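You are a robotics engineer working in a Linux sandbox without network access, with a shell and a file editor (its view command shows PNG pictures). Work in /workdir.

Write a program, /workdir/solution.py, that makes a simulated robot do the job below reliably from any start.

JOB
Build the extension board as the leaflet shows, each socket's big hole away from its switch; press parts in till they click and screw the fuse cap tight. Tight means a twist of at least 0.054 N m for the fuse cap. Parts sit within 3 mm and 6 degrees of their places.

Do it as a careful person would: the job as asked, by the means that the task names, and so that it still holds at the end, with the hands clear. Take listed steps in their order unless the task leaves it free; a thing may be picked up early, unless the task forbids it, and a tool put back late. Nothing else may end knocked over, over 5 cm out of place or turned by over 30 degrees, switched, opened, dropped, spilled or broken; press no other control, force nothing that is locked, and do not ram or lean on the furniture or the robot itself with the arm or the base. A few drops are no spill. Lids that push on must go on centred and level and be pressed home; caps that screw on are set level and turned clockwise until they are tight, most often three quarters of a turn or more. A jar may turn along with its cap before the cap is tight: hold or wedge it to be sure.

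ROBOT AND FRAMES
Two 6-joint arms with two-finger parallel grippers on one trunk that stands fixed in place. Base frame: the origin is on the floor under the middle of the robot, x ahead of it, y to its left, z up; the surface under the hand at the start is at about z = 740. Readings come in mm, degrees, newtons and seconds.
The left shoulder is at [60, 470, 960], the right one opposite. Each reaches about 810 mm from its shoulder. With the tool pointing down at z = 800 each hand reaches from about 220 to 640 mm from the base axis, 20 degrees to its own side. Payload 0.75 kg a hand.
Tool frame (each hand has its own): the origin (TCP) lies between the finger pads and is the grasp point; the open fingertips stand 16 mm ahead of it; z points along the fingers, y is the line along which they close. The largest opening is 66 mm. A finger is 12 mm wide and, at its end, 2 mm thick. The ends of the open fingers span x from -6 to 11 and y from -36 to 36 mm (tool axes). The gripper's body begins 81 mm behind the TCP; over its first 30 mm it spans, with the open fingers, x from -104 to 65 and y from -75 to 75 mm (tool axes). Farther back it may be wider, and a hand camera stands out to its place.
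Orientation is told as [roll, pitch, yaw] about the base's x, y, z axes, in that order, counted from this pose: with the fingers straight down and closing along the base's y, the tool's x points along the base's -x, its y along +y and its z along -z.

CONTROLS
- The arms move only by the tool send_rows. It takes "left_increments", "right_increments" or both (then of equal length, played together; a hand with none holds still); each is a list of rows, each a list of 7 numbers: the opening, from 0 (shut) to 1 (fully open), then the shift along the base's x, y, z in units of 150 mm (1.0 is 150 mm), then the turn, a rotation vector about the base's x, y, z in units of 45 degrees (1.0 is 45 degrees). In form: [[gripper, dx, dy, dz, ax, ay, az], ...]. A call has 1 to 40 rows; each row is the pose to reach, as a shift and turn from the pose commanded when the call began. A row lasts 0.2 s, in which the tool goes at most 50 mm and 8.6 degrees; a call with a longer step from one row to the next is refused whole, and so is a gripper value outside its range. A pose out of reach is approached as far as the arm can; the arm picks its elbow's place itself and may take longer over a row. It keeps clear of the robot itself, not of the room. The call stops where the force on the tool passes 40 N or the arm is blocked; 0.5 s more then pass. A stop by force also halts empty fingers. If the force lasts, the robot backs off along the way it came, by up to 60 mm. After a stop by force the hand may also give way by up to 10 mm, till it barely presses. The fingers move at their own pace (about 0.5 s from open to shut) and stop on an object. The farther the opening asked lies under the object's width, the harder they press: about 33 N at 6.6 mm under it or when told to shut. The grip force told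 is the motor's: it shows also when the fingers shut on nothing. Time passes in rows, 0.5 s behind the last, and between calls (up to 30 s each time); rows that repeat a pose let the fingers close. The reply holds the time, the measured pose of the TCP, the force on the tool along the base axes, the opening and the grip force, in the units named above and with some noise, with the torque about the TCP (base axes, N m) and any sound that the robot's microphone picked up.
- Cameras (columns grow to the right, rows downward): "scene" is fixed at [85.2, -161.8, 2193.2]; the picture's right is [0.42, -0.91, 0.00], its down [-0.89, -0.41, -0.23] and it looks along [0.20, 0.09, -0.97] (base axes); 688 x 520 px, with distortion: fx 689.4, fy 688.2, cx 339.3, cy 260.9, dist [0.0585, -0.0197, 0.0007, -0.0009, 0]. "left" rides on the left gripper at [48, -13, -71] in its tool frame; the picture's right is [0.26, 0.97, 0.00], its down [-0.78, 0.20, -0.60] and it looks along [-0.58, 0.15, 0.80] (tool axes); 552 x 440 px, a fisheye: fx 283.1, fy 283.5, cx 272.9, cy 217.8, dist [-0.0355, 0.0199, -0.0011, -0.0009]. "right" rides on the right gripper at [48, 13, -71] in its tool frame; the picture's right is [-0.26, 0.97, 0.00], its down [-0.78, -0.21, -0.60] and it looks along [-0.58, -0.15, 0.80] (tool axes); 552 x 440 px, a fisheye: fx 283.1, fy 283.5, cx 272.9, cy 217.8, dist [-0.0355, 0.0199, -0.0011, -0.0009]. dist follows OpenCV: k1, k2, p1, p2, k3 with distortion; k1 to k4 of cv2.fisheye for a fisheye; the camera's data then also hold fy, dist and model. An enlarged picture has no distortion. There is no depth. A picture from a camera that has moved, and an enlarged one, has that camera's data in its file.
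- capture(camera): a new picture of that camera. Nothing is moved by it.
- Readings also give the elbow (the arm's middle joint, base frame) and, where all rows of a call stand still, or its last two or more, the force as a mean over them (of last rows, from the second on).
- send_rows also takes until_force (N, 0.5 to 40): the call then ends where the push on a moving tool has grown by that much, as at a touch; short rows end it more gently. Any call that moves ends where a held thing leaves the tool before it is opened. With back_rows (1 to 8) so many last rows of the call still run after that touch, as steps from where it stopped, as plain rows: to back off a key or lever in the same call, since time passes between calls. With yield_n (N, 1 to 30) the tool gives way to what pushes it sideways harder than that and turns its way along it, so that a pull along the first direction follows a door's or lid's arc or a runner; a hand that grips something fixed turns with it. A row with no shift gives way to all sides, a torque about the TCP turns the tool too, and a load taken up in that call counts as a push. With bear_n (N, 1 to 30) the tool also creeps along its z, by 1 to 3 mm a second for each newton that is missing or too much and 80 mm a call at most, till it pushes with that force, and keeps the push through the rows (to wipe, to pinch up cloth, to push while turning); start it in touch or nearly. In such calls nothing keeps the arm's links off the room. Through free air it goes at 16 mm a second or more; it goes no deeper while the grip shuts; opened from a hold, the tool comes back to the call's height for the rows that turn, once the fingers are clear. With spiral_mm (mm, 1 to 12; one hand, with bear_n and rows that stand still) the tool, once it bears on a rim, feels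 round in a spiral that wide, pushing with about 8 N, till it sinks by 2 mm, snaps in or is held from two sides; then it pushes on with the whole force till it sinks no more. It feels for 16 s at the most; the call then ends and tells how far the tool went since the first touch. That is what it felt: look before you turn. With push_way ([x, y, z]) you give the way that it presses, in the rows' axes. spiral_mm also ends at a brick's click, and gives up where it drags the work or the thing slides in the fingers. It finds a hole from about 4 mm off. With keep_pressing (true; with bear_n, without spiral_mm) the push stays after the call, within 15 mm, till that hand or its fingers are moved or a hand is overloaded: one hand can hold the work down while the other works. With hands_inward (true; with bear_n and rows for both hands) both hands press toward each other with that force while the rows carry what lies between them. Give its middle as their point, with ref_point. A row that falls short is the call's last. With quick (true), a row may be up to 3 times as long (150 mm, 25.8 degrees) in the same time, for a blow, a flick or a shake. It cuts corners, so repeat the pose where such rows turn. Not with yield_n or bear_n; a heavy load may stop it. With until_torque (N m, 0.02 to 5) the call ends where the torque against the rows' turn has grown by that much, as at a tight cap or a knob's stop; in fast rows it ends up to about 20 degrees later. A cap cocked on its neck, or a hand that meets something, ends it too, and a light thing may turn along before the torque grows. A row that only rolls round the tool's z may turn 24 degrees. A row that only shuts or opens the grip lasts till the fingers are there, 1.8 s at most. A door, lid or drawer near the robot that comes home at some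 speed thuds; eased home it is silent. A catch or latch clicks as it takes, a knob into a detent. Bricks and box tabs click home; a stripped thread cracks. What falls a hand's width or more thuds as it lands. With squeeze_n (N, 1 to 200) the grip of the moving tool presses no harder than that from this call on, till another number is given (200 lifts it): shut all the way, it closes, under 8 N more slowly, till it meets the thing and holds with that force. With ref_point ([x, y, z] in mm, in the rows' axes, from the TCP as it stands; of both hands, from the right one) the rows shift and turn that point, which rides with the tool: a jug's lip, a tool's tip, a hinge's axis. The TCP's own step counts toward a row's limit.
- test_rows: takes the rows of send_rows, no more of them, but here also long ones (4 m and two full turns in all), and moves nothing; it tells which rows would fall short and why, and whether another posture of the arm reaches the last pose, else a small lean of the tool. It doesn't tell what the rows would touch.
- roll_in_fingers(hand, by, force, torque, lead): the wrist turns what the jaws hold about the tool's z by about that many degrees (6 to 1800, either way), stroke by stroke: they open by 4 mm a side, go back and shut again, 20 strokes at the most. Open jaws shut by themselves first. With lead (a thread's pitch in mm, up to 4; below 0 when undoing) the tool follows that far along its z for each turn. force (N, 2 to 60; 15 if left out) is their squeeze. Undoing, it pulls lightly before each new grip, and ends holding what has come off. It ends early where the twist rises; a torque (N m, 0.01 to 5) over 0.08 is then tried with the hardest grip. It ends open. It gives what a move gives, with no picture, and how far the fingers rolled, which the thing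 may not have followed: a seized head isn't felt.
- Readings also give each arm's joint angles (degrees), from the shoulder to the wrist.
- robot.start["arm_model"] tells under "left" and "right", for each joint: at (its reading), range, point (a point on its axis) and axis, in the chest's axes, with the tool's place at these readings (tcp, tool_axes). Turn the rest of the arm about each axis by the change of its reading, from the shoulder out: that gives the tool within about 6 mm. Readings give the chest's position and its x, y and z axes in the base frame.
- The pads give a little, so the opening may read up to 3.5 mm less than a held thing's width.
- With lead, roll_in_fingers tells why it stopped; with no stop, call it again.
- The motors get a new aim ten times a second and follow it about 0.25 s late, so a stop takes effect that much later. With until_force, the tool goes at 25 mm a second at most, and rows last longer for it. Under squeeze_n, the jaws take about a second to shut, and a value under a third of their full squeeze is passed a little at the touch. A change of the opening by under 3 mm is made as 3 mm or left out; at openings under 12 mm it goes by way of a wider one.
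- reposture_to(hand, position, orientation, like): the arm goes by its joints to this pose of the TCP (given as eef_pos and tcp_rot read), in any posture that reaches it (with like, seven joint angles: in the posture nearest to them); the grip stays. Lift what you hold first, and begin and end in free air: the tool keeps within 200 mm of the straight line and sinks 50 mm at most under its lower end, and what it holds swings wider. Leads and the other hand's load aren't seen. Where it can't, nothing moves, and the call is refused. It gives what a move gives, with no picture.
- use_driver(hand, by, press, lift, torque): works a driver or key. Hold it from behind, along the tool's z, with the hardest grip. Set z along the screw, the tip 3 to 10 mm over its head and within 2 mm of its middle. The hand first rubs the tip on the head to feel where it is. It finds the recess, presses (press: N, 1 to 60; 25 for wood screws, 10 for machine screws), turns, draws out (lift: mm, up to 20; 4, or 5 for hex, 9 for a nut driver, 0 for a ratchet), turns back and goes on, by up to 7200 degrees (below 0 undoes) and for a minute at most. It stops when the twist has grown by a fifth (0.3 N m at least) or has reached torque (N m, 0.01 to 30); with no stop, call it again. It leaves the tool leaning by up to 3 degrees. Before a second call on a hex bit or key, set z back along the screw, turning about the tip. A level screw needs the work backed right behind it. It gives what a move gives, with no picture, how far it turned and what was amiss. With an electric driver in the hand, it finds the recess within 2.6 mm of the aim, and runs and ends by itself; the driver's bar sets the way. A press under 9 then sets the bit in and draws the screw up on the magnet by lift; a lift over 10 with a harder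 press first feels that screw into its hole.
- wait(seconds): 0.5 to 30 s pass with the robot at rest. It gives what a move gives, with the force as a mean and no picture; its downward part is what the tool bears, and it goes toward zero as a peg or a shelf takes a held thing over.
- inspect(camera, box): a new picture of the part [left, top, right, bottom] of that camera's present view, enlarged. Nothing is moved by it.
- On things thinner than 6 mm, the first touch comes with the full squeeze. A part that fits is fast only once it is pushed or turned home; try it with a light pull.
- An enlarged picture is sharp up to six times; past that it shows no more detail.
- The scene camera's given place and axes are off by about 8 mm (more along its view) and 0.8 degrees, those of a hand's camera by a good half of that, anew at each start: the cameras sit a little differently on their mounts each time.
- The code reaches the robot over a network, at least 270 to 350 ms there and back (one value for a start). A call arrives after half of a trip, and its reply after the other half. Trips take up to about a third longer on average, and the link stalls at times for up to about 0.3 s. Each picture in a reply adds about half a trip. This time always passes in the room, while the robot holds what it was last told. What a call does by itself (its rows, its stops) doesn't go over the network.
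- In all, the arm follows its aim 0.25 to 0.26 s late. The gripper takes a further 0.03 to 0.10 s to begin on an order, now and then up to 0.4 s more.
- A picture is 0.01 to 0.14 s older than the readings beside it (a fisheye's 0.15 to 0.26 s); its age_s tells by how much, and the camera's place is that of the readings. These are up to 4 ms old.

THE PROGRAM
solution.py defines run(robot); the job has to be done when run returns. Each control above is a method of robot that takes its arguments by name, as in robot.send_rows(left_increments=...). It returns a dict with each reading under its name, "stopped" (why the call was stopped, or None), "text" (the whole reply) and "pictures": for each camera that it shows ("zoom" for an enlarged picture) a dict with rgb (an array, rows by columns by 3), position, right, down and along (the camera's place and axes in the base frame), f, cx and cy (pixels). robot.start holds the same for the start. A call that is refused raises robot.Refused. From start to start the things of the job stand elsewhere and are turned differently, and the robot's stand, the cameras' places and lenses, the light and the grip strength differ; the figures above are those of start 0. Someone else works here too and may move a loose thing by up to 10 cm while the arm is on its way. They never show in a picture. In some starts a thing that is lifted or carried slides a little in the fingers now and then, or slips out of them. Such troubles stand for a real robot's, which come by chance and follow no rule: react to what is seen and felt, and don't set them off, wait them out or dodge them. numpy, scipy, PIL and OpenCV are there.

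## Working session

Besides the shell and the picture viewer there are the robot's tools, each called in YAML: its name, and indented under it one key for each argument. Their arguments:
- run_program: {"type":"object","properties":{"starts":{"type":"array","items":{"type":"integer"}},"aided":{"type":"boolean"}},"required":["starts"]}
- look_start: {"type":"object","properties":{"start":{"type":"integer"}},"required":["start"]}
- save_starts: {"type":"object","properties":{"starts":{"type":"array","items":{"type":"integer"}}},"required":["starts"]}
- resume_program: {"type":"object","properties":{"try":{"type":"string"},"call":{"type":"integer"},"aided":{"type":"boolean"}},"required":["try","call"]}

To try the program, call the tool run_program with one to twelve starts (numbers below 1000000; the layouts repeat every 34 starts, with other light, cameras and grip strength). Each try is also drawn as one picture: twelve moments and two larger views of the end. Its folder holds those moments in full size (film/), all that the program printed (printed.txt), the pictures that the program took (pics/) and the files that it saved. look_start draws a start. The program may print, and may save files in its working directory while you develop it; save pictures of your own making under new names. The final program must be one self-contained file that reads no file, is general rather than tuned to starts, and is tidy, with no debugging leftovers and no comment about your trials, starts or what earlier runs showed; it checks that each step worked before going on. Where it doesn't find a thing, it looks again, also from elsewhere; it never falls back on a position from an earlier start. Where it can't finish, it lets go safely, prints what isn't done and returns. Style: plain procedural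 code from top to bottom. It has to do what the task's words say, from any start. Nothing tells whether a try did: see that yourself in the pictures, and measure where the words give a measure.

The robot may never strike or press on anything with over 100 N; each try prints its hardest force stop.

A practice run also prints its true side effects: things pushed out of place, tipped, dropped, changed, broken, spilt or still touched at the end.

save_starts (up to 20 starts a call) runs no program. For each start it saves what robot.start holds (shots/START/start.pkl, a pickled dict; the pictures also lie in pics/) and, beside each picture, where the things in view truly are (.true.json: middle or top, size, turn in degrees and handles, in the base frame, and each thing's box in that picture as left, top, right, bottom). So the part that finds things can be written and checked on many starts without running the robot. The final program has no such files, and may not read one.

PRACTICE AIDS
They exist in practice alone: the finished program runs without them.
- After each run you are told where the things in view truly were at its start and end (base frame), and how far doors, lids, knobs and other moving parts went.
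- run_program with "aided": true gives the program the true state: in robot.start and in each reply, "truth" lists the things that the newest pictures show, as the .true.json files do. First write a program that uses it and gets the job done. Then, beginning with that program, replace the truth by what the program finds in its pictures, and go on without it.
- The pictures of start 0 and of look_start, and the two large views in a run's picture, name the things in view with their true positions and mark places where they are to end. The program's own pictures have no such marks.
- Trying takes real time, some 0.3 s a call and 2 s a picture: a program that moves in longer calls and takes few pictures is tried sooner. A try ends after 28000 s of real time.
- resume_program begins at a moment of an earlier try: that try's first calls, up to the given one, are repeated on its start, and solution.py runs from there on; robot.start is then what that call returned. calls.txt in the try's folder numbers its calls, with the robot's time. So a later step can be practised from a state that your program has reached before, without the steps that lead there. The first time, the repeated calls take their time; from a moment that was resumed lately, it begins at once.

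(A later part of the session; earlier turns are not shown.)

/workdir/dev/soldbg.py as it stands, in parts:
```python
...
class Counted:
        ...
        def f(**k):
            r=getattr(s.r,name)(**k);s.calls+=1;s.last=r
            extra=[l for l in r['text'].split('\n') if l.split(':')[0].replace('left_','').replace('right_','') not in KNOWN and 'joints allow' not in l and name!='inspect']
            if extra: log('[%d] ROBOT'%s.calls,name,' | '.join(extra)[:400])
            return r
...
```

View /workdir/v/m.jpg

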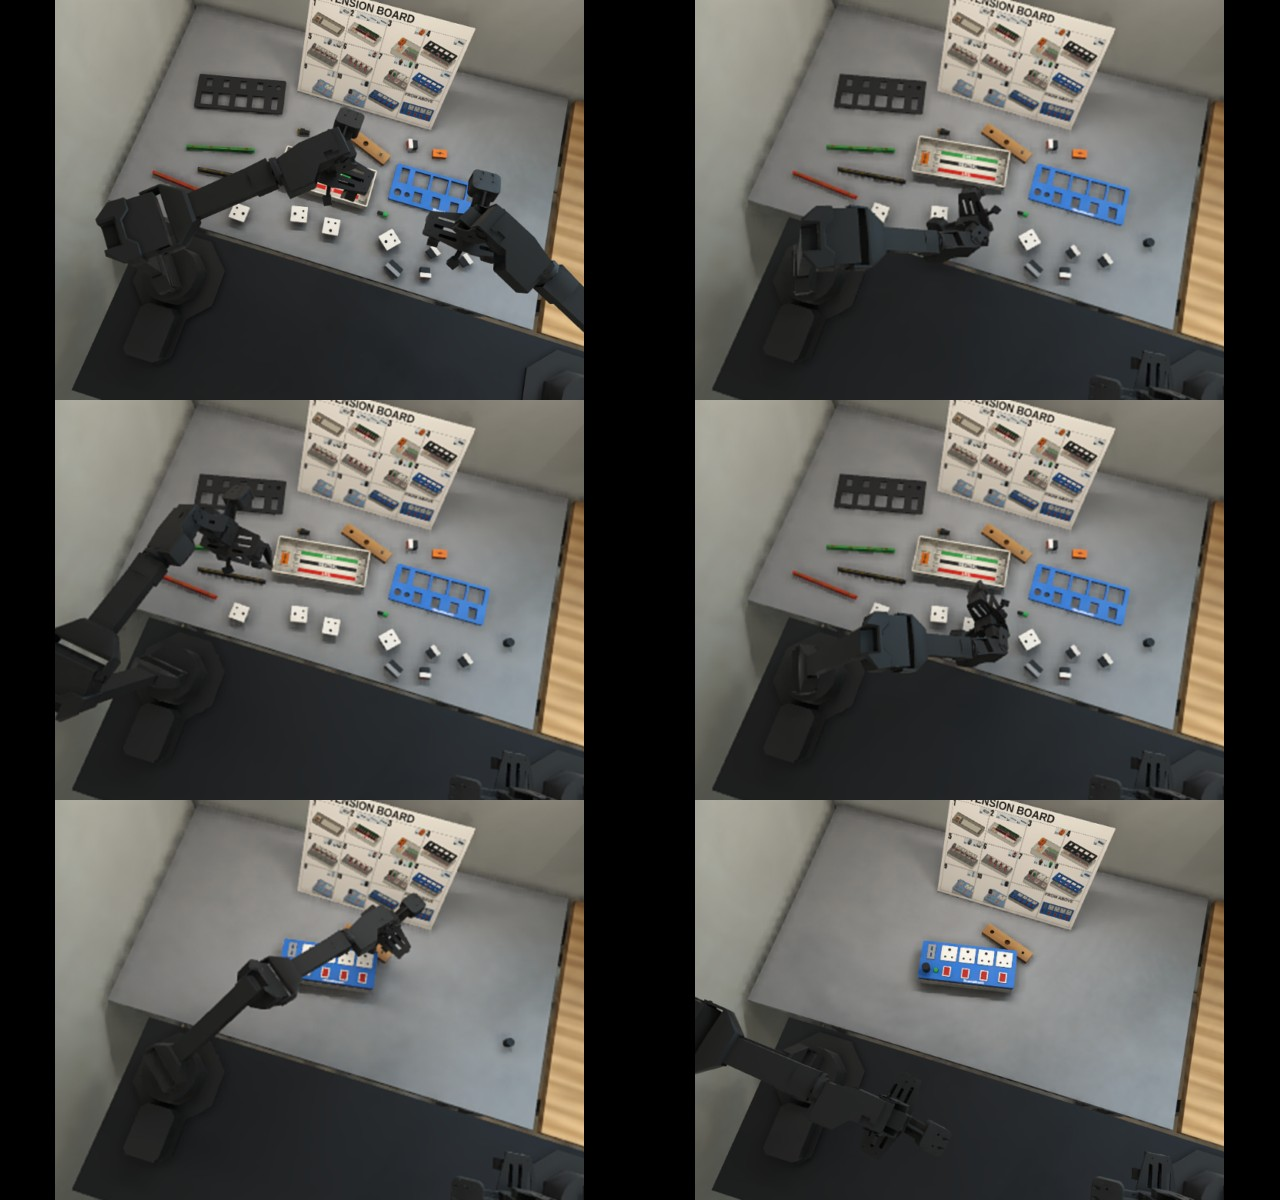

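```bash
cd /workdir; sed -n 1,620p solution.py
```

```text
"""Builds the extension board with two arms.

Every part is found by fitting a small solid model to enlarged pictures. The scene camera
gives the map of the table; the hand cameras guide each grasp and each insertion.
Lengths are in mm, angles in degrees, and poses are 4 x 4 matrices in the base frame.
"""
import contextlib
import itertools

import cv2
import numpy as np
from scipy.linalg import block_diag
from scipy.optimize import linprog
from scipy.spatial.transform import Rotation

cv2.setNumThreads(1)

DEG = np.pi / 180
TABLE = 740.0
HANDS = ("left", "right")
UP = np.array([0.0, 0.0, 1.0])


class Setback(Exception):
    """Something didn't go as planned: the hands are cleared and the table is looked over afresh."""


# ---------------------------------------------------------------- poses

def rot(vector):
    """Rotation matrix of a rotation vector in degrees."""
    return cv2.Rodrigues(np.asarray(vector, float) * DEG)[0]


def rotvec(R):
    return Rotation.from_matrix(R).as_rotvec() / DEG


def turn(axis, angle):
    """Rotation about one axis. Like the functions below it, it also takes whole arrays."""
    angle = np.asarray(angle) * DEG
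    R = np.zeros((*angle.shape, 3, 3))
    i, j = (axis + 1) % 3, (axis + 2) % 3
    R[..., axis, axis] = 1
    R[..., i, i] = R[..., j, j] = np.cos(angle)
    R[..., j, i] = np.sin(angle)
    R[..., i, j] = -R[..., j, i]
    return R


def rx(angle):
    return turn(0, angle)


def ry(angle):
    return turn(1, angle)


def rz(angle):
    return turn(2, angle)


def pose(R=np.eye(3), p=(0, 0, 0)):
    T = np.zeros((*np.broadcast_shapes(R.shape[:-2], np.shape(p)[:-1]), 4, 4))
    T[..., :3, :3], T[..., :3, 3], T[..., 3, 3] = R, p, 1
    return T


def at(x, y, z, yaw=0.0):
    return pose(rz(yaw), (x, y, z))


def inv(T):
    R = T[..., :3, :3].swapaxes(-1, -2)
    return pose(R, -(R @ T[..., :3, 3:])[..., 0])


def apply(T, points):
    return np.asarray(points, float) @ T[..., :3, :3].swapaxes(-1, -2) + (T[:, None, :3, 3] if T.ndim > 2 else T[:3, 3])


def shifted(T, shift):
    return pose(T[..., :3, :3], T[..., :3, 3] + shift)


def raised(T, height):
    return shifted(T, np.multiply.outer(height, UP))


def nudged(T, twist):
    """T shifted by twist[:3] and turned about its own origin by twist[3:], in base axes."""
    return pose(rot(twist[3:]) @ T[:3, :3], T[:3, 3] + twist[:3])


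def twist_to(A, B):
    """The twist that nudges A onto B."""
    return np.r_[B[:3, 3] - A[:3, 3], rotvec(B[:3, :3] @ A[:3, :3].T)]


def norm(vector):
    return float(np.linalg.norm(vector))


def angle_between(a, b):
    return np.arctan2(norm(np.cross(a, b)), np.dot(a, b)) / DEG


def wrap(angle):
    return (angle + 180) % 360 - 180


def heading(vector):
    vector = np.asarray(vector)
    return np.arctan2(vector[..., 1], vector[..., 0]) / DEG


def lever(offset):
    """Carries a twist about one point over to a point that lies at this offset from it."""
    L = np.eye(6)
    L[:3, 3:] = np.cross(np.eye(3), offset).T * DEG
    return L


def spread(shift, turn):
    """Covariance of a pose from the standard deviations of its shift and its turn."""
    return np.diag(np.r_[np.broadcast_to(shift, 3), np.broadcast_to(turn, 3)] ** 2.0)


# ---------------------------------------------------------------- solid models

NEAR = 12.0
COLOURS = {name: np.array(rgb, float) for name, rgb in {
    "table": (125, 125, 123), "shaded table": (103, 103, 102), "white": (210, 205, 195), "ivory": (185, 181, 168),
    "floor": (156, 152, 140), "shade": (68, 67, 63), "clip": (165, 160, 147), "grey": (135, 135, 135),
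    "dark": (45, 46, 46), "black": (28, 28, 28), "steel": (170, 168, 165), "red": (175, 45, 36),
    "rocker": (155, 48, 42), "green": (52, 140, 65), "blue": (58, 110, 180), "orange": (195, 108, 38),
    "brass": (120, 92, 28), "wood": (146, 108, 66)}.items()}
OPPONENT = np.array([[0.58, 1.0, 0.6], [0.58, -1.0, 0.6], [0.58, 0.0, -1.2]], np.float32)


def rectangle(length, width, x=0.0, y=0.0, radius=0.0):
    corners = []
    for k, (sx, sy) in enumerate(((1, 1), (-1, 1), (-1, -1), (1, -1))):
        for angle in np.linspace(0, 90, 4 if radius > 2 else 2) if radius else (0,):
            corners.append((x + sx * (length / 2 - radius) + radius * np.cos((90 * k + angle) * DEG),
                            y + sy * (width / 2 - radius) + radius * np.sin((90 * k + angle) * DEG)))
    return np.array(corners)


def circle(diameter, x=0.0, y=0.0):
    angles = np.arange(24) * 15 * DEG
    return np.c_[np.cos(angles), np.sin(angles)] * diameter * 0.503 + (x, y)


def level(outline, z):
    return np.c_[outline, np.full(len(outline), z)]


def patch(outline, z, colour):
    """A printed mark: one face that looks upward. A face is (rings, colour, starts a surface)."""
    return [([level(outline, z + 0.1)], colour, True)]


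def walls(low, high, colour):
    """The faces between two rings; those that meet at a slight angle make one surface."""
    faces = []
    for k in range(len(low)):
        j = (k + 1) % len(low)
        corner = angle_between(low[k] - low[k - 1], low[j] - low[k]) > 35
        faces.append(([np.array([low[k], low[j], high[j], high[k]])], colour, corner or k == 0))
    return faces


def prism(outline, bottom, top, colour, holes=()):
    rings = [outline] + [hole[::-1] for hole in holes]
    faces = [([level(ring, top) for ring in rings], colour, True),
             ([level(ring[::-1], bottom) for ring in rings], colour, True)]
    for ring in rings:
        faces += walls(level(ring, bottom), level(ring, top), colour)
    return faces


def lathe(profile, x=0.0, y=0.0):
    """A round part from (diameter, height, colour of the face that ends there), going up its outside."""
    rings = [level(circle(diameter, x, y), z) for diameter, z, _ in profile]
    faces = [([rings[0][::-1]], profile[0][2], True), ([rings[-1]], profile[-1][2], True)]
    for low, high, (diameter, z, colour) in zip(rings, rings[1:], profile[1:]):
        if low[0, 2] == z:
            faces.append(([low, high[::-1]] if low[0, 0] > high[0, 0] else [high[::-1], low], colour, True))
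        else:
            faces += walls(low, high, colour)
    return faces


def placed(faces, T):
    return [([apply(T, ring) for ring in rings], colour, new) for rings, colour, new in faces]


def solid(faces):
    """Packs faces into the arrays that are drawn."""
    points, slices, normals, count = [], [], [], 0
    for rings, _, _ in faces:
        normal = np.cross(rings[0], np.roll(rings[0], -1, 0)).sum(0)
        normals.append(normal / norm(normal))
        slices.append([])
        for ring in rings:
            slices[-1].append(slice(count, count + len(ring)))
            points.append(ring)
            count += len(ring)
    return {"points": np.vstack(points), "rings": slices, "normals": np.array(normals),
            "starts": np.array([rings[0].start for rings in slices]),
            "colours": np.array([COLOURS[colour] for _, colour, _ in faces]),
            "shiny": np.array([colour == "steel" for _, colour, _ in faces]),
            "surfaces": np.cumsum([new for _, _, new in faces]) - 1}


# ---------------------------------------------------------------- the parts
# The board's frame has its origin under the middle of the shell, x along its length away from the
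# surge guard and y toward the sockets. Each part's frame has its origin under its middle.

COLUMNS = (-56, -4, 48, 100)
RAIL_PLACES = {"live rail": (-27, "red"), "neutral rail": (0, "dark"), "earth rail": (27, "green")}
SHELL_WALL = prism(rectangle(268, 112, radius=4.8), 0, 34, "ivory", [rectangle(260.3, 104.3)])


def shell_faces():
    faces = SHELL_WALL + prism(rectangle(260.8, 104.8), 0.5, 6, "floor")
    for y, colour in RAIL_PLACES.values():
        faces += patch(rectangle(168, 12, 20, y), 6, colour)
        for end in (1, -1):
            faces += prism(rectangle(3, 18.5, 20 + end * 102, y), 6, 13, "clip")
            for side in (1, -1):
                faces += prism(rectangle(14, 2.8, 20 + end * 93.7, y + side * 8), 6, 13, "clip")
    faces += prism(rectangle(30.7, 46.5, -108), 6, 11.6, "clip", [rectangle(25, 41, -108)])
    return faces + patch(rectangle(22, 36, -108), 6, "orange")


def rail_faces(colour):
    faces = prism(rectangle(200, 12), 0, 3.5, colour) + prism(rectangle(196, 7.7), 3.5, 15.3, colour)
    faces += patch(rectangle(188, 2.2), 15.3, "brass")
    for k in range(4):
        faces += prism(rectangle(9, 5.4, (k - 1.5) * 52), 15.3, 16, "brass")
    return faces


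def plate_holes(socket, switch, charger, holder, lamp):
    holes = [rectangle(*charger, -106, 24), circle(holder, -113, -30), circle(lamp, -86, -30)]
    for x in COLUMNS:
        holes += [rectangle(*socket, x, 24), rectangle(*switch, x, -30)]
    return holes


def module_faces(body, head, colour):
    """The edges are slightly rounded, so the boxes are drawn a trifle smaller than they are."""
    return (prism(rectangle(*np.subtract(body, 0.4)), 0.1, 16, "dark")
            + prism(rectangle(*np.subtract(head, 0.2), radius=1.1), 16, 27.9, colour))


def charger_faces():
    faces = module_faces((18, 40), (22, 45), "grey")
    for y in (9.5, -9.5):
        faces += patch(rectangle(7, 13.6, 0, y), 27.9, "white") + patch(rectangle(5.4, 12, 0, y), 28, "black")
    return faces


def cap_faces():
    """Its chamfer makes one surface with its side: of the two edges, only that of the top shows well."""
    faces = lathe([(22.3, 0, "dark"), (22.3, 22.3, "dark"), (20.4, 23.3, "dark")])
    return faces[:3] + [(rings, colour, False) for rings, colour, _ in faces[3:]]


FUSE_IN_BLOCK = at(55, 0, 4)


def block_faces():
    return prism(rectangle(159.8, 35.8, radius=1.5), 0, 16, "wood",
                 [circle(11.4, -55), circle(15.2, 0), circle(8.3, 55)])


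# Sections of a finger in the tool's frame: z, its span in x, and its span outward from the pad.
FINGER = np.array([(16, -2.2, 7.8, 0, 1.7), (-14, -13.4, 13.5, 3.1, 15.6), (-35, -30, 26, 4, 25),
                   (-80, -33, 28, 4, 30)])


def finger_faces(opening):
    """The two fingers in the tool's frame, a little larger than they are."""
    faces = []
    for side in (1, -1):
        rings = []
        for z, x0, x1, y0, y1 in FINGER + (1, -1.2, 1.2, -0.8, 1):
            low, high = sorted((side * (opening / 2 + y0), side * (opening / 2 + y1)))
            rings.append(np.array([(x1, high, z), (x0, high, z), (x0, low, z), (x1, low, z)]))
        faces += [([rings[0]], "black", True)]
        for end, root in zip(rings, rings[1:]):
            faces += walls(root, end, "black")
    return faces


FACES = {
    "shell": shell_faces(),
    **{name: rail_faces(colour) for name, (_, colour) in RAIL_PLACES.items()},
    "surge guard": prism(rectangle(23.8, 39.8, radius=1.2), 0.1, 15.9, "orange"),
    "frame": prism(rectangle(268, 112, radius=4.5), 5, 11, "dark",
                   plate_holes((37, 41), (19, 26), (19, 41), 15, 11)),
    "charger": charger_faces(),
    "socket": module_faces((36, 40), (44, 45), "white") + patch(circle(8.3, 0, 11.7), 27.9, "black")
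    + patch(circle(5.9, 9.5, -10.5), 27.9, "black") + patch(circle(5.9, -9.5, -10.5), 27.9, "black"),
    "switch": module_faces((18, 25), (22, 30), "white") + prism(rectangle(15.8, 23.8), 27.9, 28.9, "rocker"),
    "holder": lathe([(11.6, 0, "dark"), (14, 1.2, "dark"), (14, 16, "dark"), (19.6, 16, "dark"), (19.6, 28, "dark"),
                     (12.1, 28, "dark"), (12.1, 36, "brass")]) + patch(circle(7), 36, "black"),
    "lamp": lathe([(8.2, 0, "dark"), (10, 1, "dark"), (10, 16, "dark"), (14, 16, "green"), (14, 28.4, "green"),
                   (11.1, 30, "green")]),
    "cover": prism(rectangle(268, 112, radius=4.8), 0, 10, "blue",
                   plate_holes((45.4, 46.4), (23.4, 31.4), (23.4, 46.4), 21, 15)),
    "fuse": lathe([(4.8, 0, "steel"), (6, 0.6, "steel"), (6, 7, "steel"), (5.8, 7.1, "white"), (5.8, 24.9, "white"),
                   (6, 25, "steel"), (6, 31.4, "steel"), (4.8, 32, "steel")]),
    "cap": cap_faces(),
    "block": block_faces(),
}
MODELS = {name: solid(faces) for name, faces in FACES.items()}


# ---------------------------------------------------------------- drawing and fitting models

def project(picture, points):
    """Pixels and depths of points in the base frame."""
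    X = apply(inv(picture["pose"]), points)
    depth = np.maximum(X[..., 2], 1e-3)
    return picture["f"] * X[..., :2] / depth[..., None] + picture["centre"], X[..., 2]


def clip_near(ring):
    """The part of a polygon (camera frame) that lies in front of the camera."""
    ahead = ring[:, 2] > NEAR
    if ahead.all() or not ahead.any():
        return ring[ahead]
    kept = []
    for a, b in zip(ring, np.roll(ring, -1, 0)):
        if a[2] > NEAR:
            kept.append(a)
        if (a[2] > NEAR) != (b[2] > NEAR):
            kept.append(a + (b - a) * (NEAR - a[2]) / (b[2] - a[2]))
    return np.array(kept)


def draw(picture, things, window):
    """Draws (model, pose) pairs: the inverse depth and the face number of each pixel.

    Also gives the colour, the thing and the surface of each face; face 0 is the background.
    """
    x0, y0, x1, y1 = window
    f, centre = picture["f"], picture["centre"] - (x0, y0)
    size = np.array([x1 - x0, y1 - y0])
    nearness = np.zeros(size[::-1], np.float32)
    faces = np.zeros(size[::-1], np.int32)
    ray_x, ray_y = ((np.arange(size[k], dtype=np.float32) - np.float32(centre[k])) / np.float32(f)
                    for k in (0, 1))
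    colours, owners, surfaces = [COLOURS["shaded table"][None]], [[-1]], [[-1]]
    first = 1
    for number, (model, T) in enumerate(things):
        M = inv(picture["pose"]) @ T
        X = apply(M, model["points"])
        normals = model["normals"] @ M[:3, :3].T
        starts = model["starts"]
        offsets = np.sum(normals * X[starts], 1)
        pixels = f * X[:, :2] / np.maximum(X[:, 2:], NEAR) + centre
        low, high = np.minimum.reduceat(pixels, starts), np.maximum.reduceat(pixels, starts)
        cut = np.minimum.reduceat(X[:, 2], starts) <= NEAR
        shown = (offsets < -0.02) & (np.maximum.reduceat(X[:, 2], starts) > NEAR)
        shown &= cut | ((high > 0).all(1) & (low < size).all(1))
        for k in np.flatnonzero(shown):
            if cut[k]:
                rings = [clip_near(X[ring]) for ring in model["rings"][k]]
                rings = [f * ring[:, :2] / ring[:, 2:] + centre for ring in rings if len(ring)]
                low[k], high[k] = rings[0].min(0), rings[0].max(0)
            else:
                rings = [pixels[ring] for ring in model["rings"][k]]
            left, top = max(int(low[k, 0]), 0), max(int(low[k, 1]), 0)
            right, bottom = min(int(high[k, 0]) + 2, size[0]), min(int(high[k, 1]) + 2, size[1])
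            if right <= left or bottom <= top:
                continue
            mask = np.zeros((bottom - top, right - left), np.uint8)
            cv2.fillPoly(mask, [np.rint((ring - (left, top)) * 16).astype(np.int32) for ring in rings],
                         1, shift=4)
            a, b, c = (normals[k] / offsets[k]).astype(np.float32)
            plane = (a * ray_x[left:right] + c) + (b * ray_y[top:bottom, None])
            np.minimum(plane, np.float32(1 / max(X[model["rings"][k][0], 2].min(), NEAR)), out=plane)
            front = mask.view(bool) & (plane > nearness[top:bottom, left:right])
            np.copyto(nearness[top:bottom, left:right], plane, where=front)
            np.copyto(faces[top:bottom, left:right], first + k, where=front)
        light = 0.47 + 0.53 * np.maximum(model["normals"] @ T[2, :3], -0.3)
        colours.append(model["colours"] * light[:, None])
        owners.append(np.full(len(starts), number))
        surfaces.append(model["surfaces"] + first)
        first += len(starts)
    return nearness, faces, np.vstack(colours), np.concatenate(owners), np.concatenate(surfaces)


def model_edges(picture, model, T, others=(), margin=0, count=500):
    """Points on the edges of a model that the picture should show, given what hides them.

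    Gives the points (model frame), the edges' normals in the picture and the colours on the
    side that each normal points away from and toward.
    """
    height, width = picture["rgb"].shape[:2]
    pixels, depth = project(picture, apply(T, model["points"]))
    low, high = np.array([-margin, -margin]), np.array([width + margin, height + margin])
    if depth.min() > NEAR:
        low, high = np.maximum(low, pixels.min(0) - 8), np.minimum(high, pixels.max(0) + 8)
    if (high - low < 12).any() or depth.max() < NEAR:
        return None
    window = (*low.astype(int), *high.astype(int))
    nearness, faces, colours, owners, surfaces = draw(picture, [(model, T), *others], window)
    surface = surfaces[faces]
    border = np.zeros(surface.shape, bool)
    border[:, :-1] = surface[:, 1:] != surface[:, :-1]
    across = np.zeros(surface.shape, bool)
    across[:-1] = surface[1:] != surface[:-1]
    border |= across
    border[:5], border[-5:], border[:, :5], border[:, -5:] = False, False, False, False
    v, u = np.nonzero(border)
    v2, u2 = v + across[v, u], u + ~across[v, u]
    second = nearness[v2, u2] > nearness[v, u]
    v, v2, u, u2 = (np.where(second, b, a) for a, b in ((v, v2), (v2, v), (u, u2), (u2, u)))
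    own = np.flatnonzero(owners[faces[v, u]] == 0)
    rng = np.random.default_rng(0)
    own = rng.permutation(own)[:4 * count]
    if len(own) < 10:
        return None
    v, u, v2, u2 = v[own], u[own], v2[own], u2[own]
    dy, dx = (grid.ravel() for grid in np.mgrid[-4:5, -4:5])
    weights = np.exp(-(dx ** 2 + dy ** 2) / 10.0)
    patch = surface[v[:, None] + dy.clip(-3, 3), u[:, None] + dx.clip(-3, 3)]
    inner, outer = patch == surface[v, u][:, None], patch == surface[v2, u2][:, None]
    normals = ((outer * 1.0 - inner) * weights) @ np.c_[dx, dy]
    length = np.linalg.norm(normals, axis=1)
    normals /= length[:, None] + 1e-9
    sides = []
    for way in (-2, 2):
        sides.append(faces[np.rint(v + way * normals[:, 1]).astype(int),
                           np.rint(u + way * normals[:, 0]).astype(int)])
    inside, outside = colours[sides[0]], colours[sides[1]]
    contrast = np.linalg.norm(outside - inside, axis=1) / np.linalg.norm(outside + inside + 30, axis=1)
    shiny = np.isin(sides, np.flatnonzero(model["shiny"]) + 1).any(0)
    keep = np.flatnonzero((length > 12) & ((contrast > 0.07) | shiny))
    if len(keep) < 10:
        return None
    direction = (heading(normals[keep]) // 20 % 9).astype(int)
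    keep = keep[np.argsort(rng.random(len(keep)) * np.bincount(direction)[direction] ** 0.6)[:count]]
    rays = np.c_[(np.c_[u, v] + window[:2] - picture["centre"]) / picture["f"], np.ones(len(u))]
    points = apply(inv(T) @ picture["pose"], rays[keep] / nearness[v, u][keep, None])
    return {"points": points, "normals": normals[keep], "inside": inside[keep], "outside": outside[keep],
            "faint": contrast[keep] < 0.2, "shiny": shiny[keep]}


def sample(image, pixels):
    pixels = pixels.astype(np.float32)
    return cv2.remap(image, pixels[..., 0], pixels[..., 1], cv2.INTER_LINEAR,
                     borderMode=cv2.BORDER_REPLICATE)


def edge_strength(before, after, edges):
    """How much a step in colour is like the expected one, from 0 to 1.

    Light can reverse a faint step, and shiny metal can show any colour.
    """
    expected = (edges["outside"] - edges["inside"]) @ OPPONENT
    expected /= np.linalg.norm(expected, axis=1, keepdims=True) + 1e-9
    step = (after - before) @ OPPONENT
    along = np.einsum("nkc,nc->nk", step, expected.astype(np.float32))
    along = np.maximum(along, along * np.float32(-0.6 * edges["faint"][:, None]))
    size = np.linalg.norm(step, axis=2) + 1e-3
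    along[edges["shiny"]] = size[edges["shiny"]]
    relative = along * (along / size) ** 2 / ((before + after).mean(2) + 40)
    return relative / (relative + 0.06), along


def find_edges(picture, edges, pixels, reach):
    """The best matching edge along each normal: its offset in pixels and its strength."""
    steps = np.arange(-reach - 2, reach + 3)
    profile = sample(picture["smooth"], pixels[:, None] + edges["normals"][:, None] * steps[:, None])
    strength, slope = edge_strength(profile[:, :-2], profile[:, 2:], edges)
    peak = (slope[:, 1:-1] >= slope[:, :-2]) & (slope[:, 1:-1] > slope[:, 2:])
    merit = strength[:, 1:-1] * peak * np.exp(-0.7 * (steps[2:-2] / reach) ** 2)
    best = merit.argmax(1)
    rows = np.arange(len(best))
    a, b, c = (slope[rows, best + k] for k in range(3))
    offset = best - reach + 0.5 * (a - c) / np.minimum(a - 2 * b + c, -1e-6)
    height, width = picture["rgb"].shape[:2]
    seen = ((pixels > 3) & (pixels < (width - 4, height - 4))).all(1) & (profile.sum(2).min(1) > 1)
    found = seen & (merit[rows, best] > 0.1)
    return np.where(found, offset, 99.0), np.where(found, strength[rows, best + 1], 0.0), seen


def pixel_motion(picture, T, points):
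    """Pixels of model points, and how they move with a twist of the model."""
    arms = points @ T[:3, :3].T
    pixels, depth = project(picture, arms + T[:3, 3])
    axes = picture["pose"][:3, :3].T
    slopes = (pixels - picture["centre"]) / picture["f"]
    by_shift = (axes[:2] - slopes[:, :, None] * axes[2]) * (picture["f"] / depth)[:, None, None]
    return pixels, np.concatenate([by_shift, np.cross(arms[:, None], by_shift) * DEG], 2)


def refine(picture, model, T, prior, covariance, others=(), reaches=(12, 6, 3)):
    """Moves a model onto its edges in the picture; the prior holds what they leave open.

    A seventh unknown lets the model swell by a tenth of a mm, so that a small part's size says
    little about its distance.
    """
    stiffness = np.linalg.inv(block_diag(covariance, 0.1 ** 2))
    for reach in reaches:
        edges = model_edges(picture, model, T, others)
        if edges is None:
            return None
        for cutoff in np.geomspace(reach + 1, reach / 2 + 0.5, 5):
            pixels, motion = pixel_motion(picture, T, edges["points"])
            offset, strength, seen = find_edges(picture, edges, pixels, reach)
            J = np.einsum("nk,nkj->nj", edges["normals"], motion)
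            zoom, outward = np.linalg.norm(J[:, :3], axis=1), pixels - pixels.mean(0)
            J = np.c_[J, np.sum(edges["normals"] * outward, 1) * zoom / np.sqrt(outward.var(0).sum())]
            weight = strength * np.maximum(1 - (offset / cutoff) ** 2, 0) ** 2
            weight *= min(1, 60 / len(weight)) / ((0.2 * reach) ** 2 + (0.1 * zoom) ** 2)
            information = J.T @ (J * weight[:, None]) + stiffness
            pull = J.T @ (weight * offset) + stiffness[:, :6] @ twist_to(T, prior)
            T = nudged(T, np.linalg.solve(information, pull)[:6])
    return {**judge(picture, edges, T), "covariance": np.linalg.inv(information)[:6, :6]}


def judge(picture, edges, T):
    """Scores a pose by the share of the model's edges that the picture shows right there."""
    pixels, depth = project(picture, apply(T, edges["points"]))
    offset, strength, seen = find_edges(picture, edges, pixels, 3)
    matched = (np.abs(offset) < np.hypot(1.4, 0.18 * picture["f"] / depth)) * np.minimum(strength / 0.35, 1)
    return {"pose": T, "score": matched.sum() / max(seen.sum(), 10), "edges": edges, "matched": matched, "seen": seen}


def colour_share(picture, model, T, others):
    """The share of the model's outline that the picture fills with about its lightness and its hue."""
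    seen = picture["smooth"][::4, ::4]
    small = {"f": picture["f"] / 4, "centre": picture["centre"] / 4, "pose": picture["pose"]}
    _, faces, colours, owners, _ = draw(small, [(model, T), *others], (0, 0, *seen.shape[1::-1]))
    own = (owners[faces] == 0) & seen.any(2)
    error = np.log((seen[own] + 15) / (colours[faces[own]] + 15))
    light = error.mean(1, keepdims=True)
    return np.sum((np.abs(light[:, 0]) < 0.8) & (np.linalg.norm(error - light, axis=1) < 0.5)) / max(own.sum(), 1)


def sifted(picture, model, fits, others):
    """The fits that have the model's colours, the best first. Edges that other things show anyway don't count."""
    _, faces, colours, _, _ = draw(picture, others, (0, 0, *picture["rgb"].shape[1::-1]))
    known, kept = colours[faces].astype(np.float32), []
    for fit in filter(None, fits):
        pixels, depth = project(picture, apply(fit["pose"], fit["edges"]["points"]))
        side = fit["edges"]["normals"] * (2.5 * picture["f"] / depth)[:, None]
        before, after = (sample(known, (pixels + way * side)[:, None]) for way in (-1, 1))
        new = fit["seen"] & (edge_strength(before, after, fit["edges"])[0][:, 0] < 0.4)
        score = min(fit["score"], 0.1 + fit["matched"][new].sum() / max(new.sum(), 20))
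        share = colour_share(picture, model, fit["pose"], others)
        ends = fit["seen"] & (np.abs(fit["edges"]["points"][:, 0]) > 95)
        whole = (fit["matched"][ends].sum() + 10) / (ends.sum() + 10)
        kept += [{**fit, "score": score, "merit": score * share * np.sqrt(whole)}] if share > 0.5 else []
    return sorted(kept, key=lambda fit: -fit["merit"])


def rough_poses(picture, model, prior, covariance, others=(), count=3):
    """Tries many poses out of the prior's spread and gives the few that match best."""
    edges = model_edges(picture, model, prior, others, margin=40, count=120)
    if edges is None:
        return []
    pixels, motion = pixel_motion(picture, prior, edges["points"])
    J = np.einsum("nk,nkj->nj", edges["normals"], motion)
    root = np.linalg.cholesky(covariance)
    _, sizes, axes = np.linalg.svd(J @ root / np.sqrt(len(J)), full_matrices=False)
    basis = root @ axes.T
    rng = np.random.default_rng(0)
    blur = float(np.clip(np.prod(np.maximum(sizes[:3], 3)) ** (1 / 3) / 2.5, 2.5, 12))
    tries = rng.normal(size=(2000, 6)) * np.where(sizes > blur, 1.25, 0.5)
    height, width = picture["rgb"].shape[:2]
    for _ in range(3):
        moved = pixels[:, None] + np.einsum("nkj,hj->nhk", motion @ basis, tries)
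        side = edges["normals"][:, None] * blur
        strength = edge_strength(sample(picture["smooth"], moved - side),
                                 sample(picture["smooth"], moved + side), edges)[0]
        seen = ((moved > 0) & (moved < (width, height))).all(2)
        merit = np.where(seen, strength, 0.2).mean(0) - 0.003 * (tries ** 2).sum(1)
        ranked = tries[np.argsort(-merit)]
        best = []
        while len(best) < 6 and len(ranked):
            best.append(ranked[0])
            ranked = ranked[np.linalg.norm((ranked - ranked[0]) * sizes, axis=1) > 1.5 * blur]
        jitter = rng.normal(size=(600, 6)) * np.minimum(0.7 * blur / (sizes + 1e-6), 0.7)
        jitter[:len(best)] = 0
        tries = np.resize(best, (600, 6)) + jitter
        blur = max(0.55 * blur, 2.0)
    return [nudged(prior, basis @ z) for z in best[:count]]


def locate(picture, model, prior, covariance, others=(), good=0.8, reaches=(12, 6, 3)):
    """The pose of a model in a picture, near the prior; None if it is not in view."""
    fits = []
    for T in rough_poses(picture, model, prior, covariance, others):
        fit = refine(picture, model, T, prior, covariance, others, reaches)
        if fit:
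            fits.append(fit)
            if fit["score"] > good:
                break
    return max(fits, key=lambda fit: fit["score"], default=None)


# ---------------------------------------------------------------- the arms
# Joint angles are those that the motors read. An arm's calibration turns them into true poses.
# The joints are soft, so a motor's aim has to lead the joint by its friction, sag and load.

SHOULDERS = {"left": np.array([60.0, 470.0, 960.0]), "right": np.array([60.0, -470.0, 960.0])}
CAMERA_PLACES = {"left": (48, -12.7, -71), "right": (48, 12.7, -71)}
UPPER_ARM = np.array([59.55, 0.0, 300.0])
FOREARM, WRIST = 300.0, 199.8
DOWN = np.diag([-1.0, 1.0, -1.0])
LOWEST = np.array([-165.0, -25.0, 20.0, -130.0, 16.0, -166.0])
```

```bash
cd /workdir; cmp solution.py runs/083_start125/solution.py && echo "identical to the tested file"; grep -nciE "trace|debug|checkpoint|truth|pickle|open\(|TODO|start [0-9]" solution.py; grep -n "print(" solution.py | cut -c1-130; for s in 103 106 109 114; do echo == $s; grep -E "torque|stroke" runs/082_start$s/log.txt | tail -4 | cut -c1-210; done; python3 - <<'E'
from PIL import Image, ImageDraw
import glob
runs=['083_start%d'%s for s in [110]+list(range(115,126))]
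M=Image.new('RGB',(1600,1200))
for i,r in enumerate(runs):
    fs=sorted(glob.glob('runs/%s/pics/*_zoom.png'%r),key=lambda f:int(f.split('/')[-1].split('_')[0]))
    im=Image.open(fs[-1 if r.endswith('117') else -4]).convert('RGB');im.thumbnail((400,400))
    im=im.point(lambda v:int(255*(v/255)**.6))
    ImageDraw.Draw(im).text((5,5),r,fill=(255,255,0));M.paste(im,(i%4*400,i//4*400))
M.save('v/last.jpg',quality=90)
E
```

```text
identical to the tested file
0
2548:            print(f"Looking again: {setback}.")
2630:            print(f"Setback: {setback}.")
2640:        print(f"Nothing is done: {setback}.")
2644:            print("Not done:", ", ".join(kind for kind, _ in STEPS[number:]) + ".")
2647:        print("The extension board is built and its fuse cap is tight.")
2649:        print("The hands aren't parked.")
== 103
[865] ROBOT send_rows stopped in row 29 (left hand): the torque grew by the amount asked; the commanded pose is now the measured one
[865] stroke 312.0 61.71828727419577 [-1.51 -0.92 -0.48] [0.08, 0.14, -0.08] [0.1 0.3 2.1] 19.9 
[876] ROBOT send_rows stopped in row 3 (left hand): the torque grew by the amount asked; the commanded pose is now the measured one
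[876] stroke 312.0 -148.69314429800426 [-0.19  0.72  0.76] [0.06, 0.14, -0.06] [0.  0.3 0.4] 21.1 
== 106
[1164] ROBOT send_rows stopped in row 31 (left hand): the torque grew by the amount asked; the commanded pose is now the measured one
[1164] stroke 304.0 68.52317922525535 [-2.32 -1.48 -2.17] [0.12, 0.03, -0.05] [ 1.  -0.3  0.3] 20.1 
[1178] ROBOT send_rows stopped in row 3 (left hand): the torque grew by the amount asked; the commanded pose is now the measured one
[1178] stroke 312.0 -152.81562321993943 [-1.16  2.35  0.63] [0.05, -0.06, -0.1] [ 1.4  0.7 -0.1] 20.5 
== 109
[1149] ROBOT send_rows stopped in row 29 (left hand): the torque grew by the amount asked; the commanded pose is now the measured one
[1149] stroke 304.0 53.090109097565794 [-1.79 -0.41 -0.86] [0.02, -0.02, -0.09] [-0.4 -0.6  0.4] 20.4 
[1162] ROBOT send_rows stopped in row 3 (left hand): the torque grew by the amount asked; the commanded pose is now the measured one
[1162] stroke 312.0 -150.36765737018197 [-0.29  0.76 -1.02] [0.12, 0.08, -0.12] [ 1.2 -1.1  1. ] 21.4 
== 114
[1202] ROBOT send_rows stopped in row 22 (left hand): the torque grew by the amount asked; the commanded pose is now the measured one
[1202] stroke 312.0 11.39306954670065 [-0.52  0.69 -1.22] [-0.04, 0.07, -0.08] [ 0.1  0.3 -0.1] 21.4 
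[1212] ROBOT send_rows stopped in row 4 (left hand): the torque grew by the amount asked; the commanded pose is now the measured one
[1212] stroke 312.0 -141.64754196771386 [0.63 0.   0.75] [-0.08, -0.02, -0.01] [-0.2  0.9 -0.2] 20.1 
```

View /workdir/v/last.jpg

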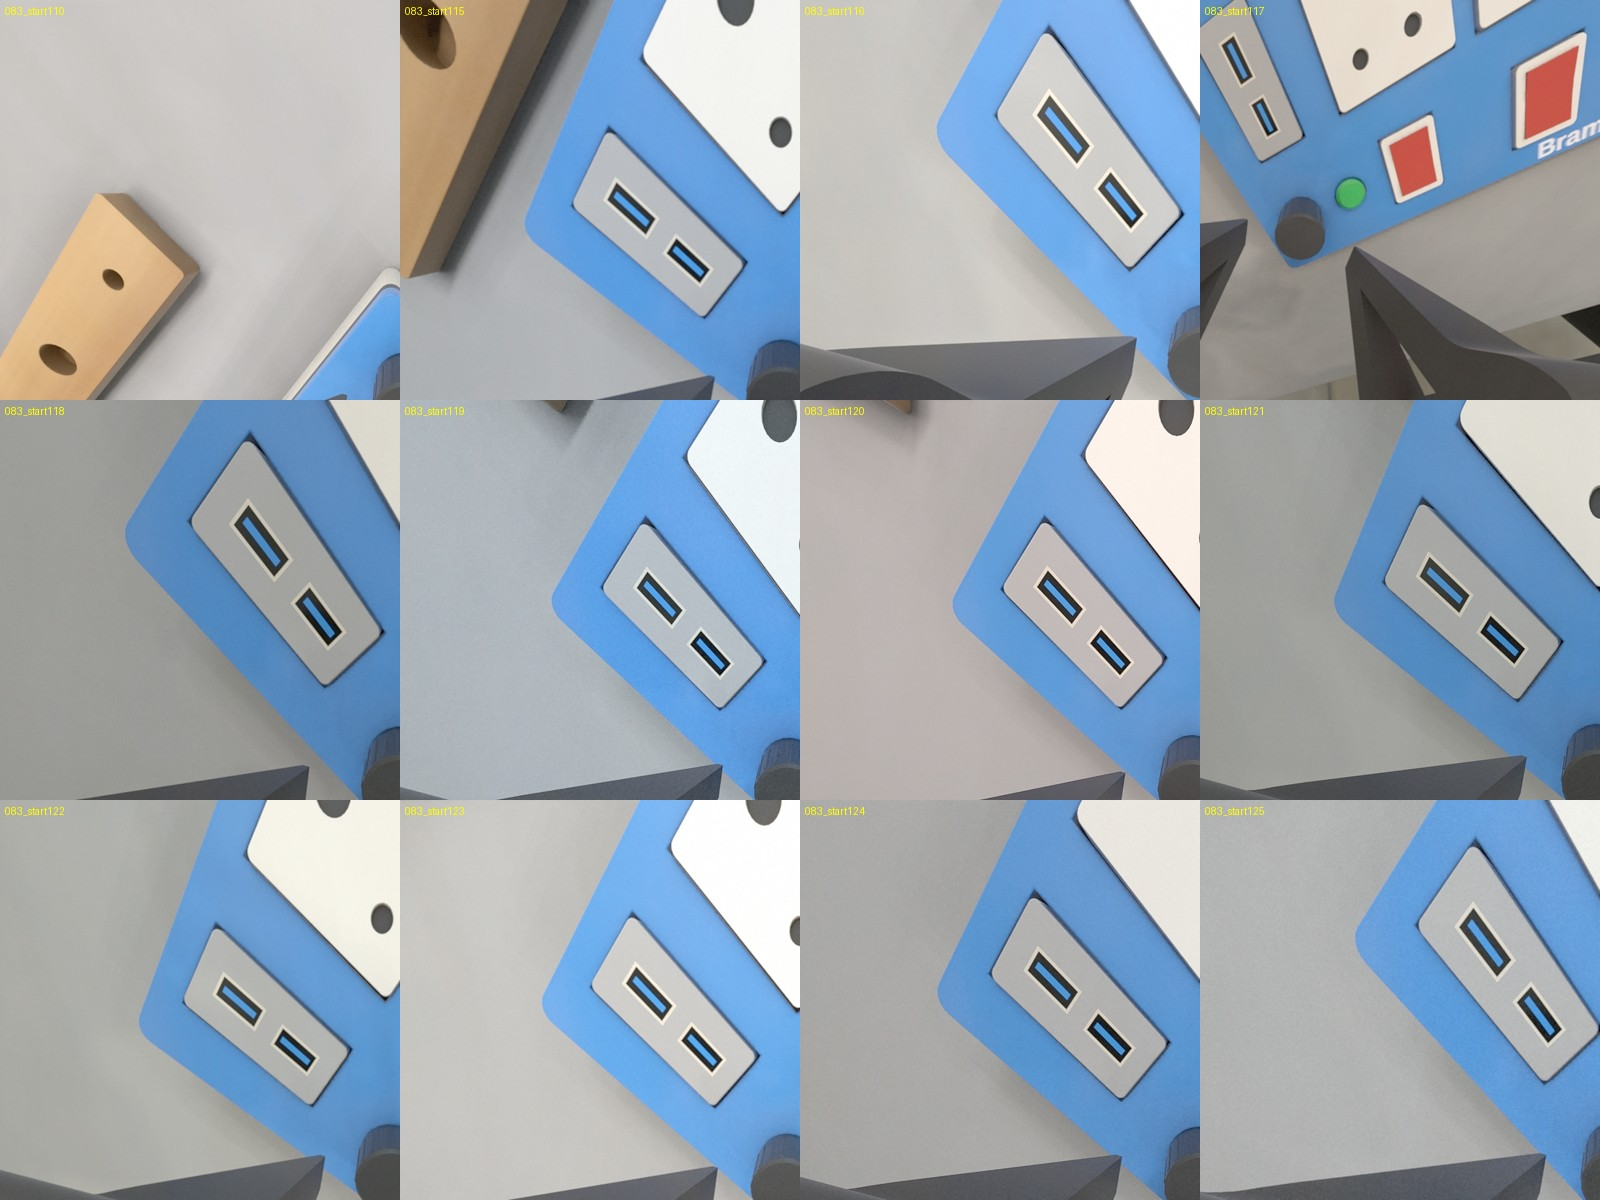

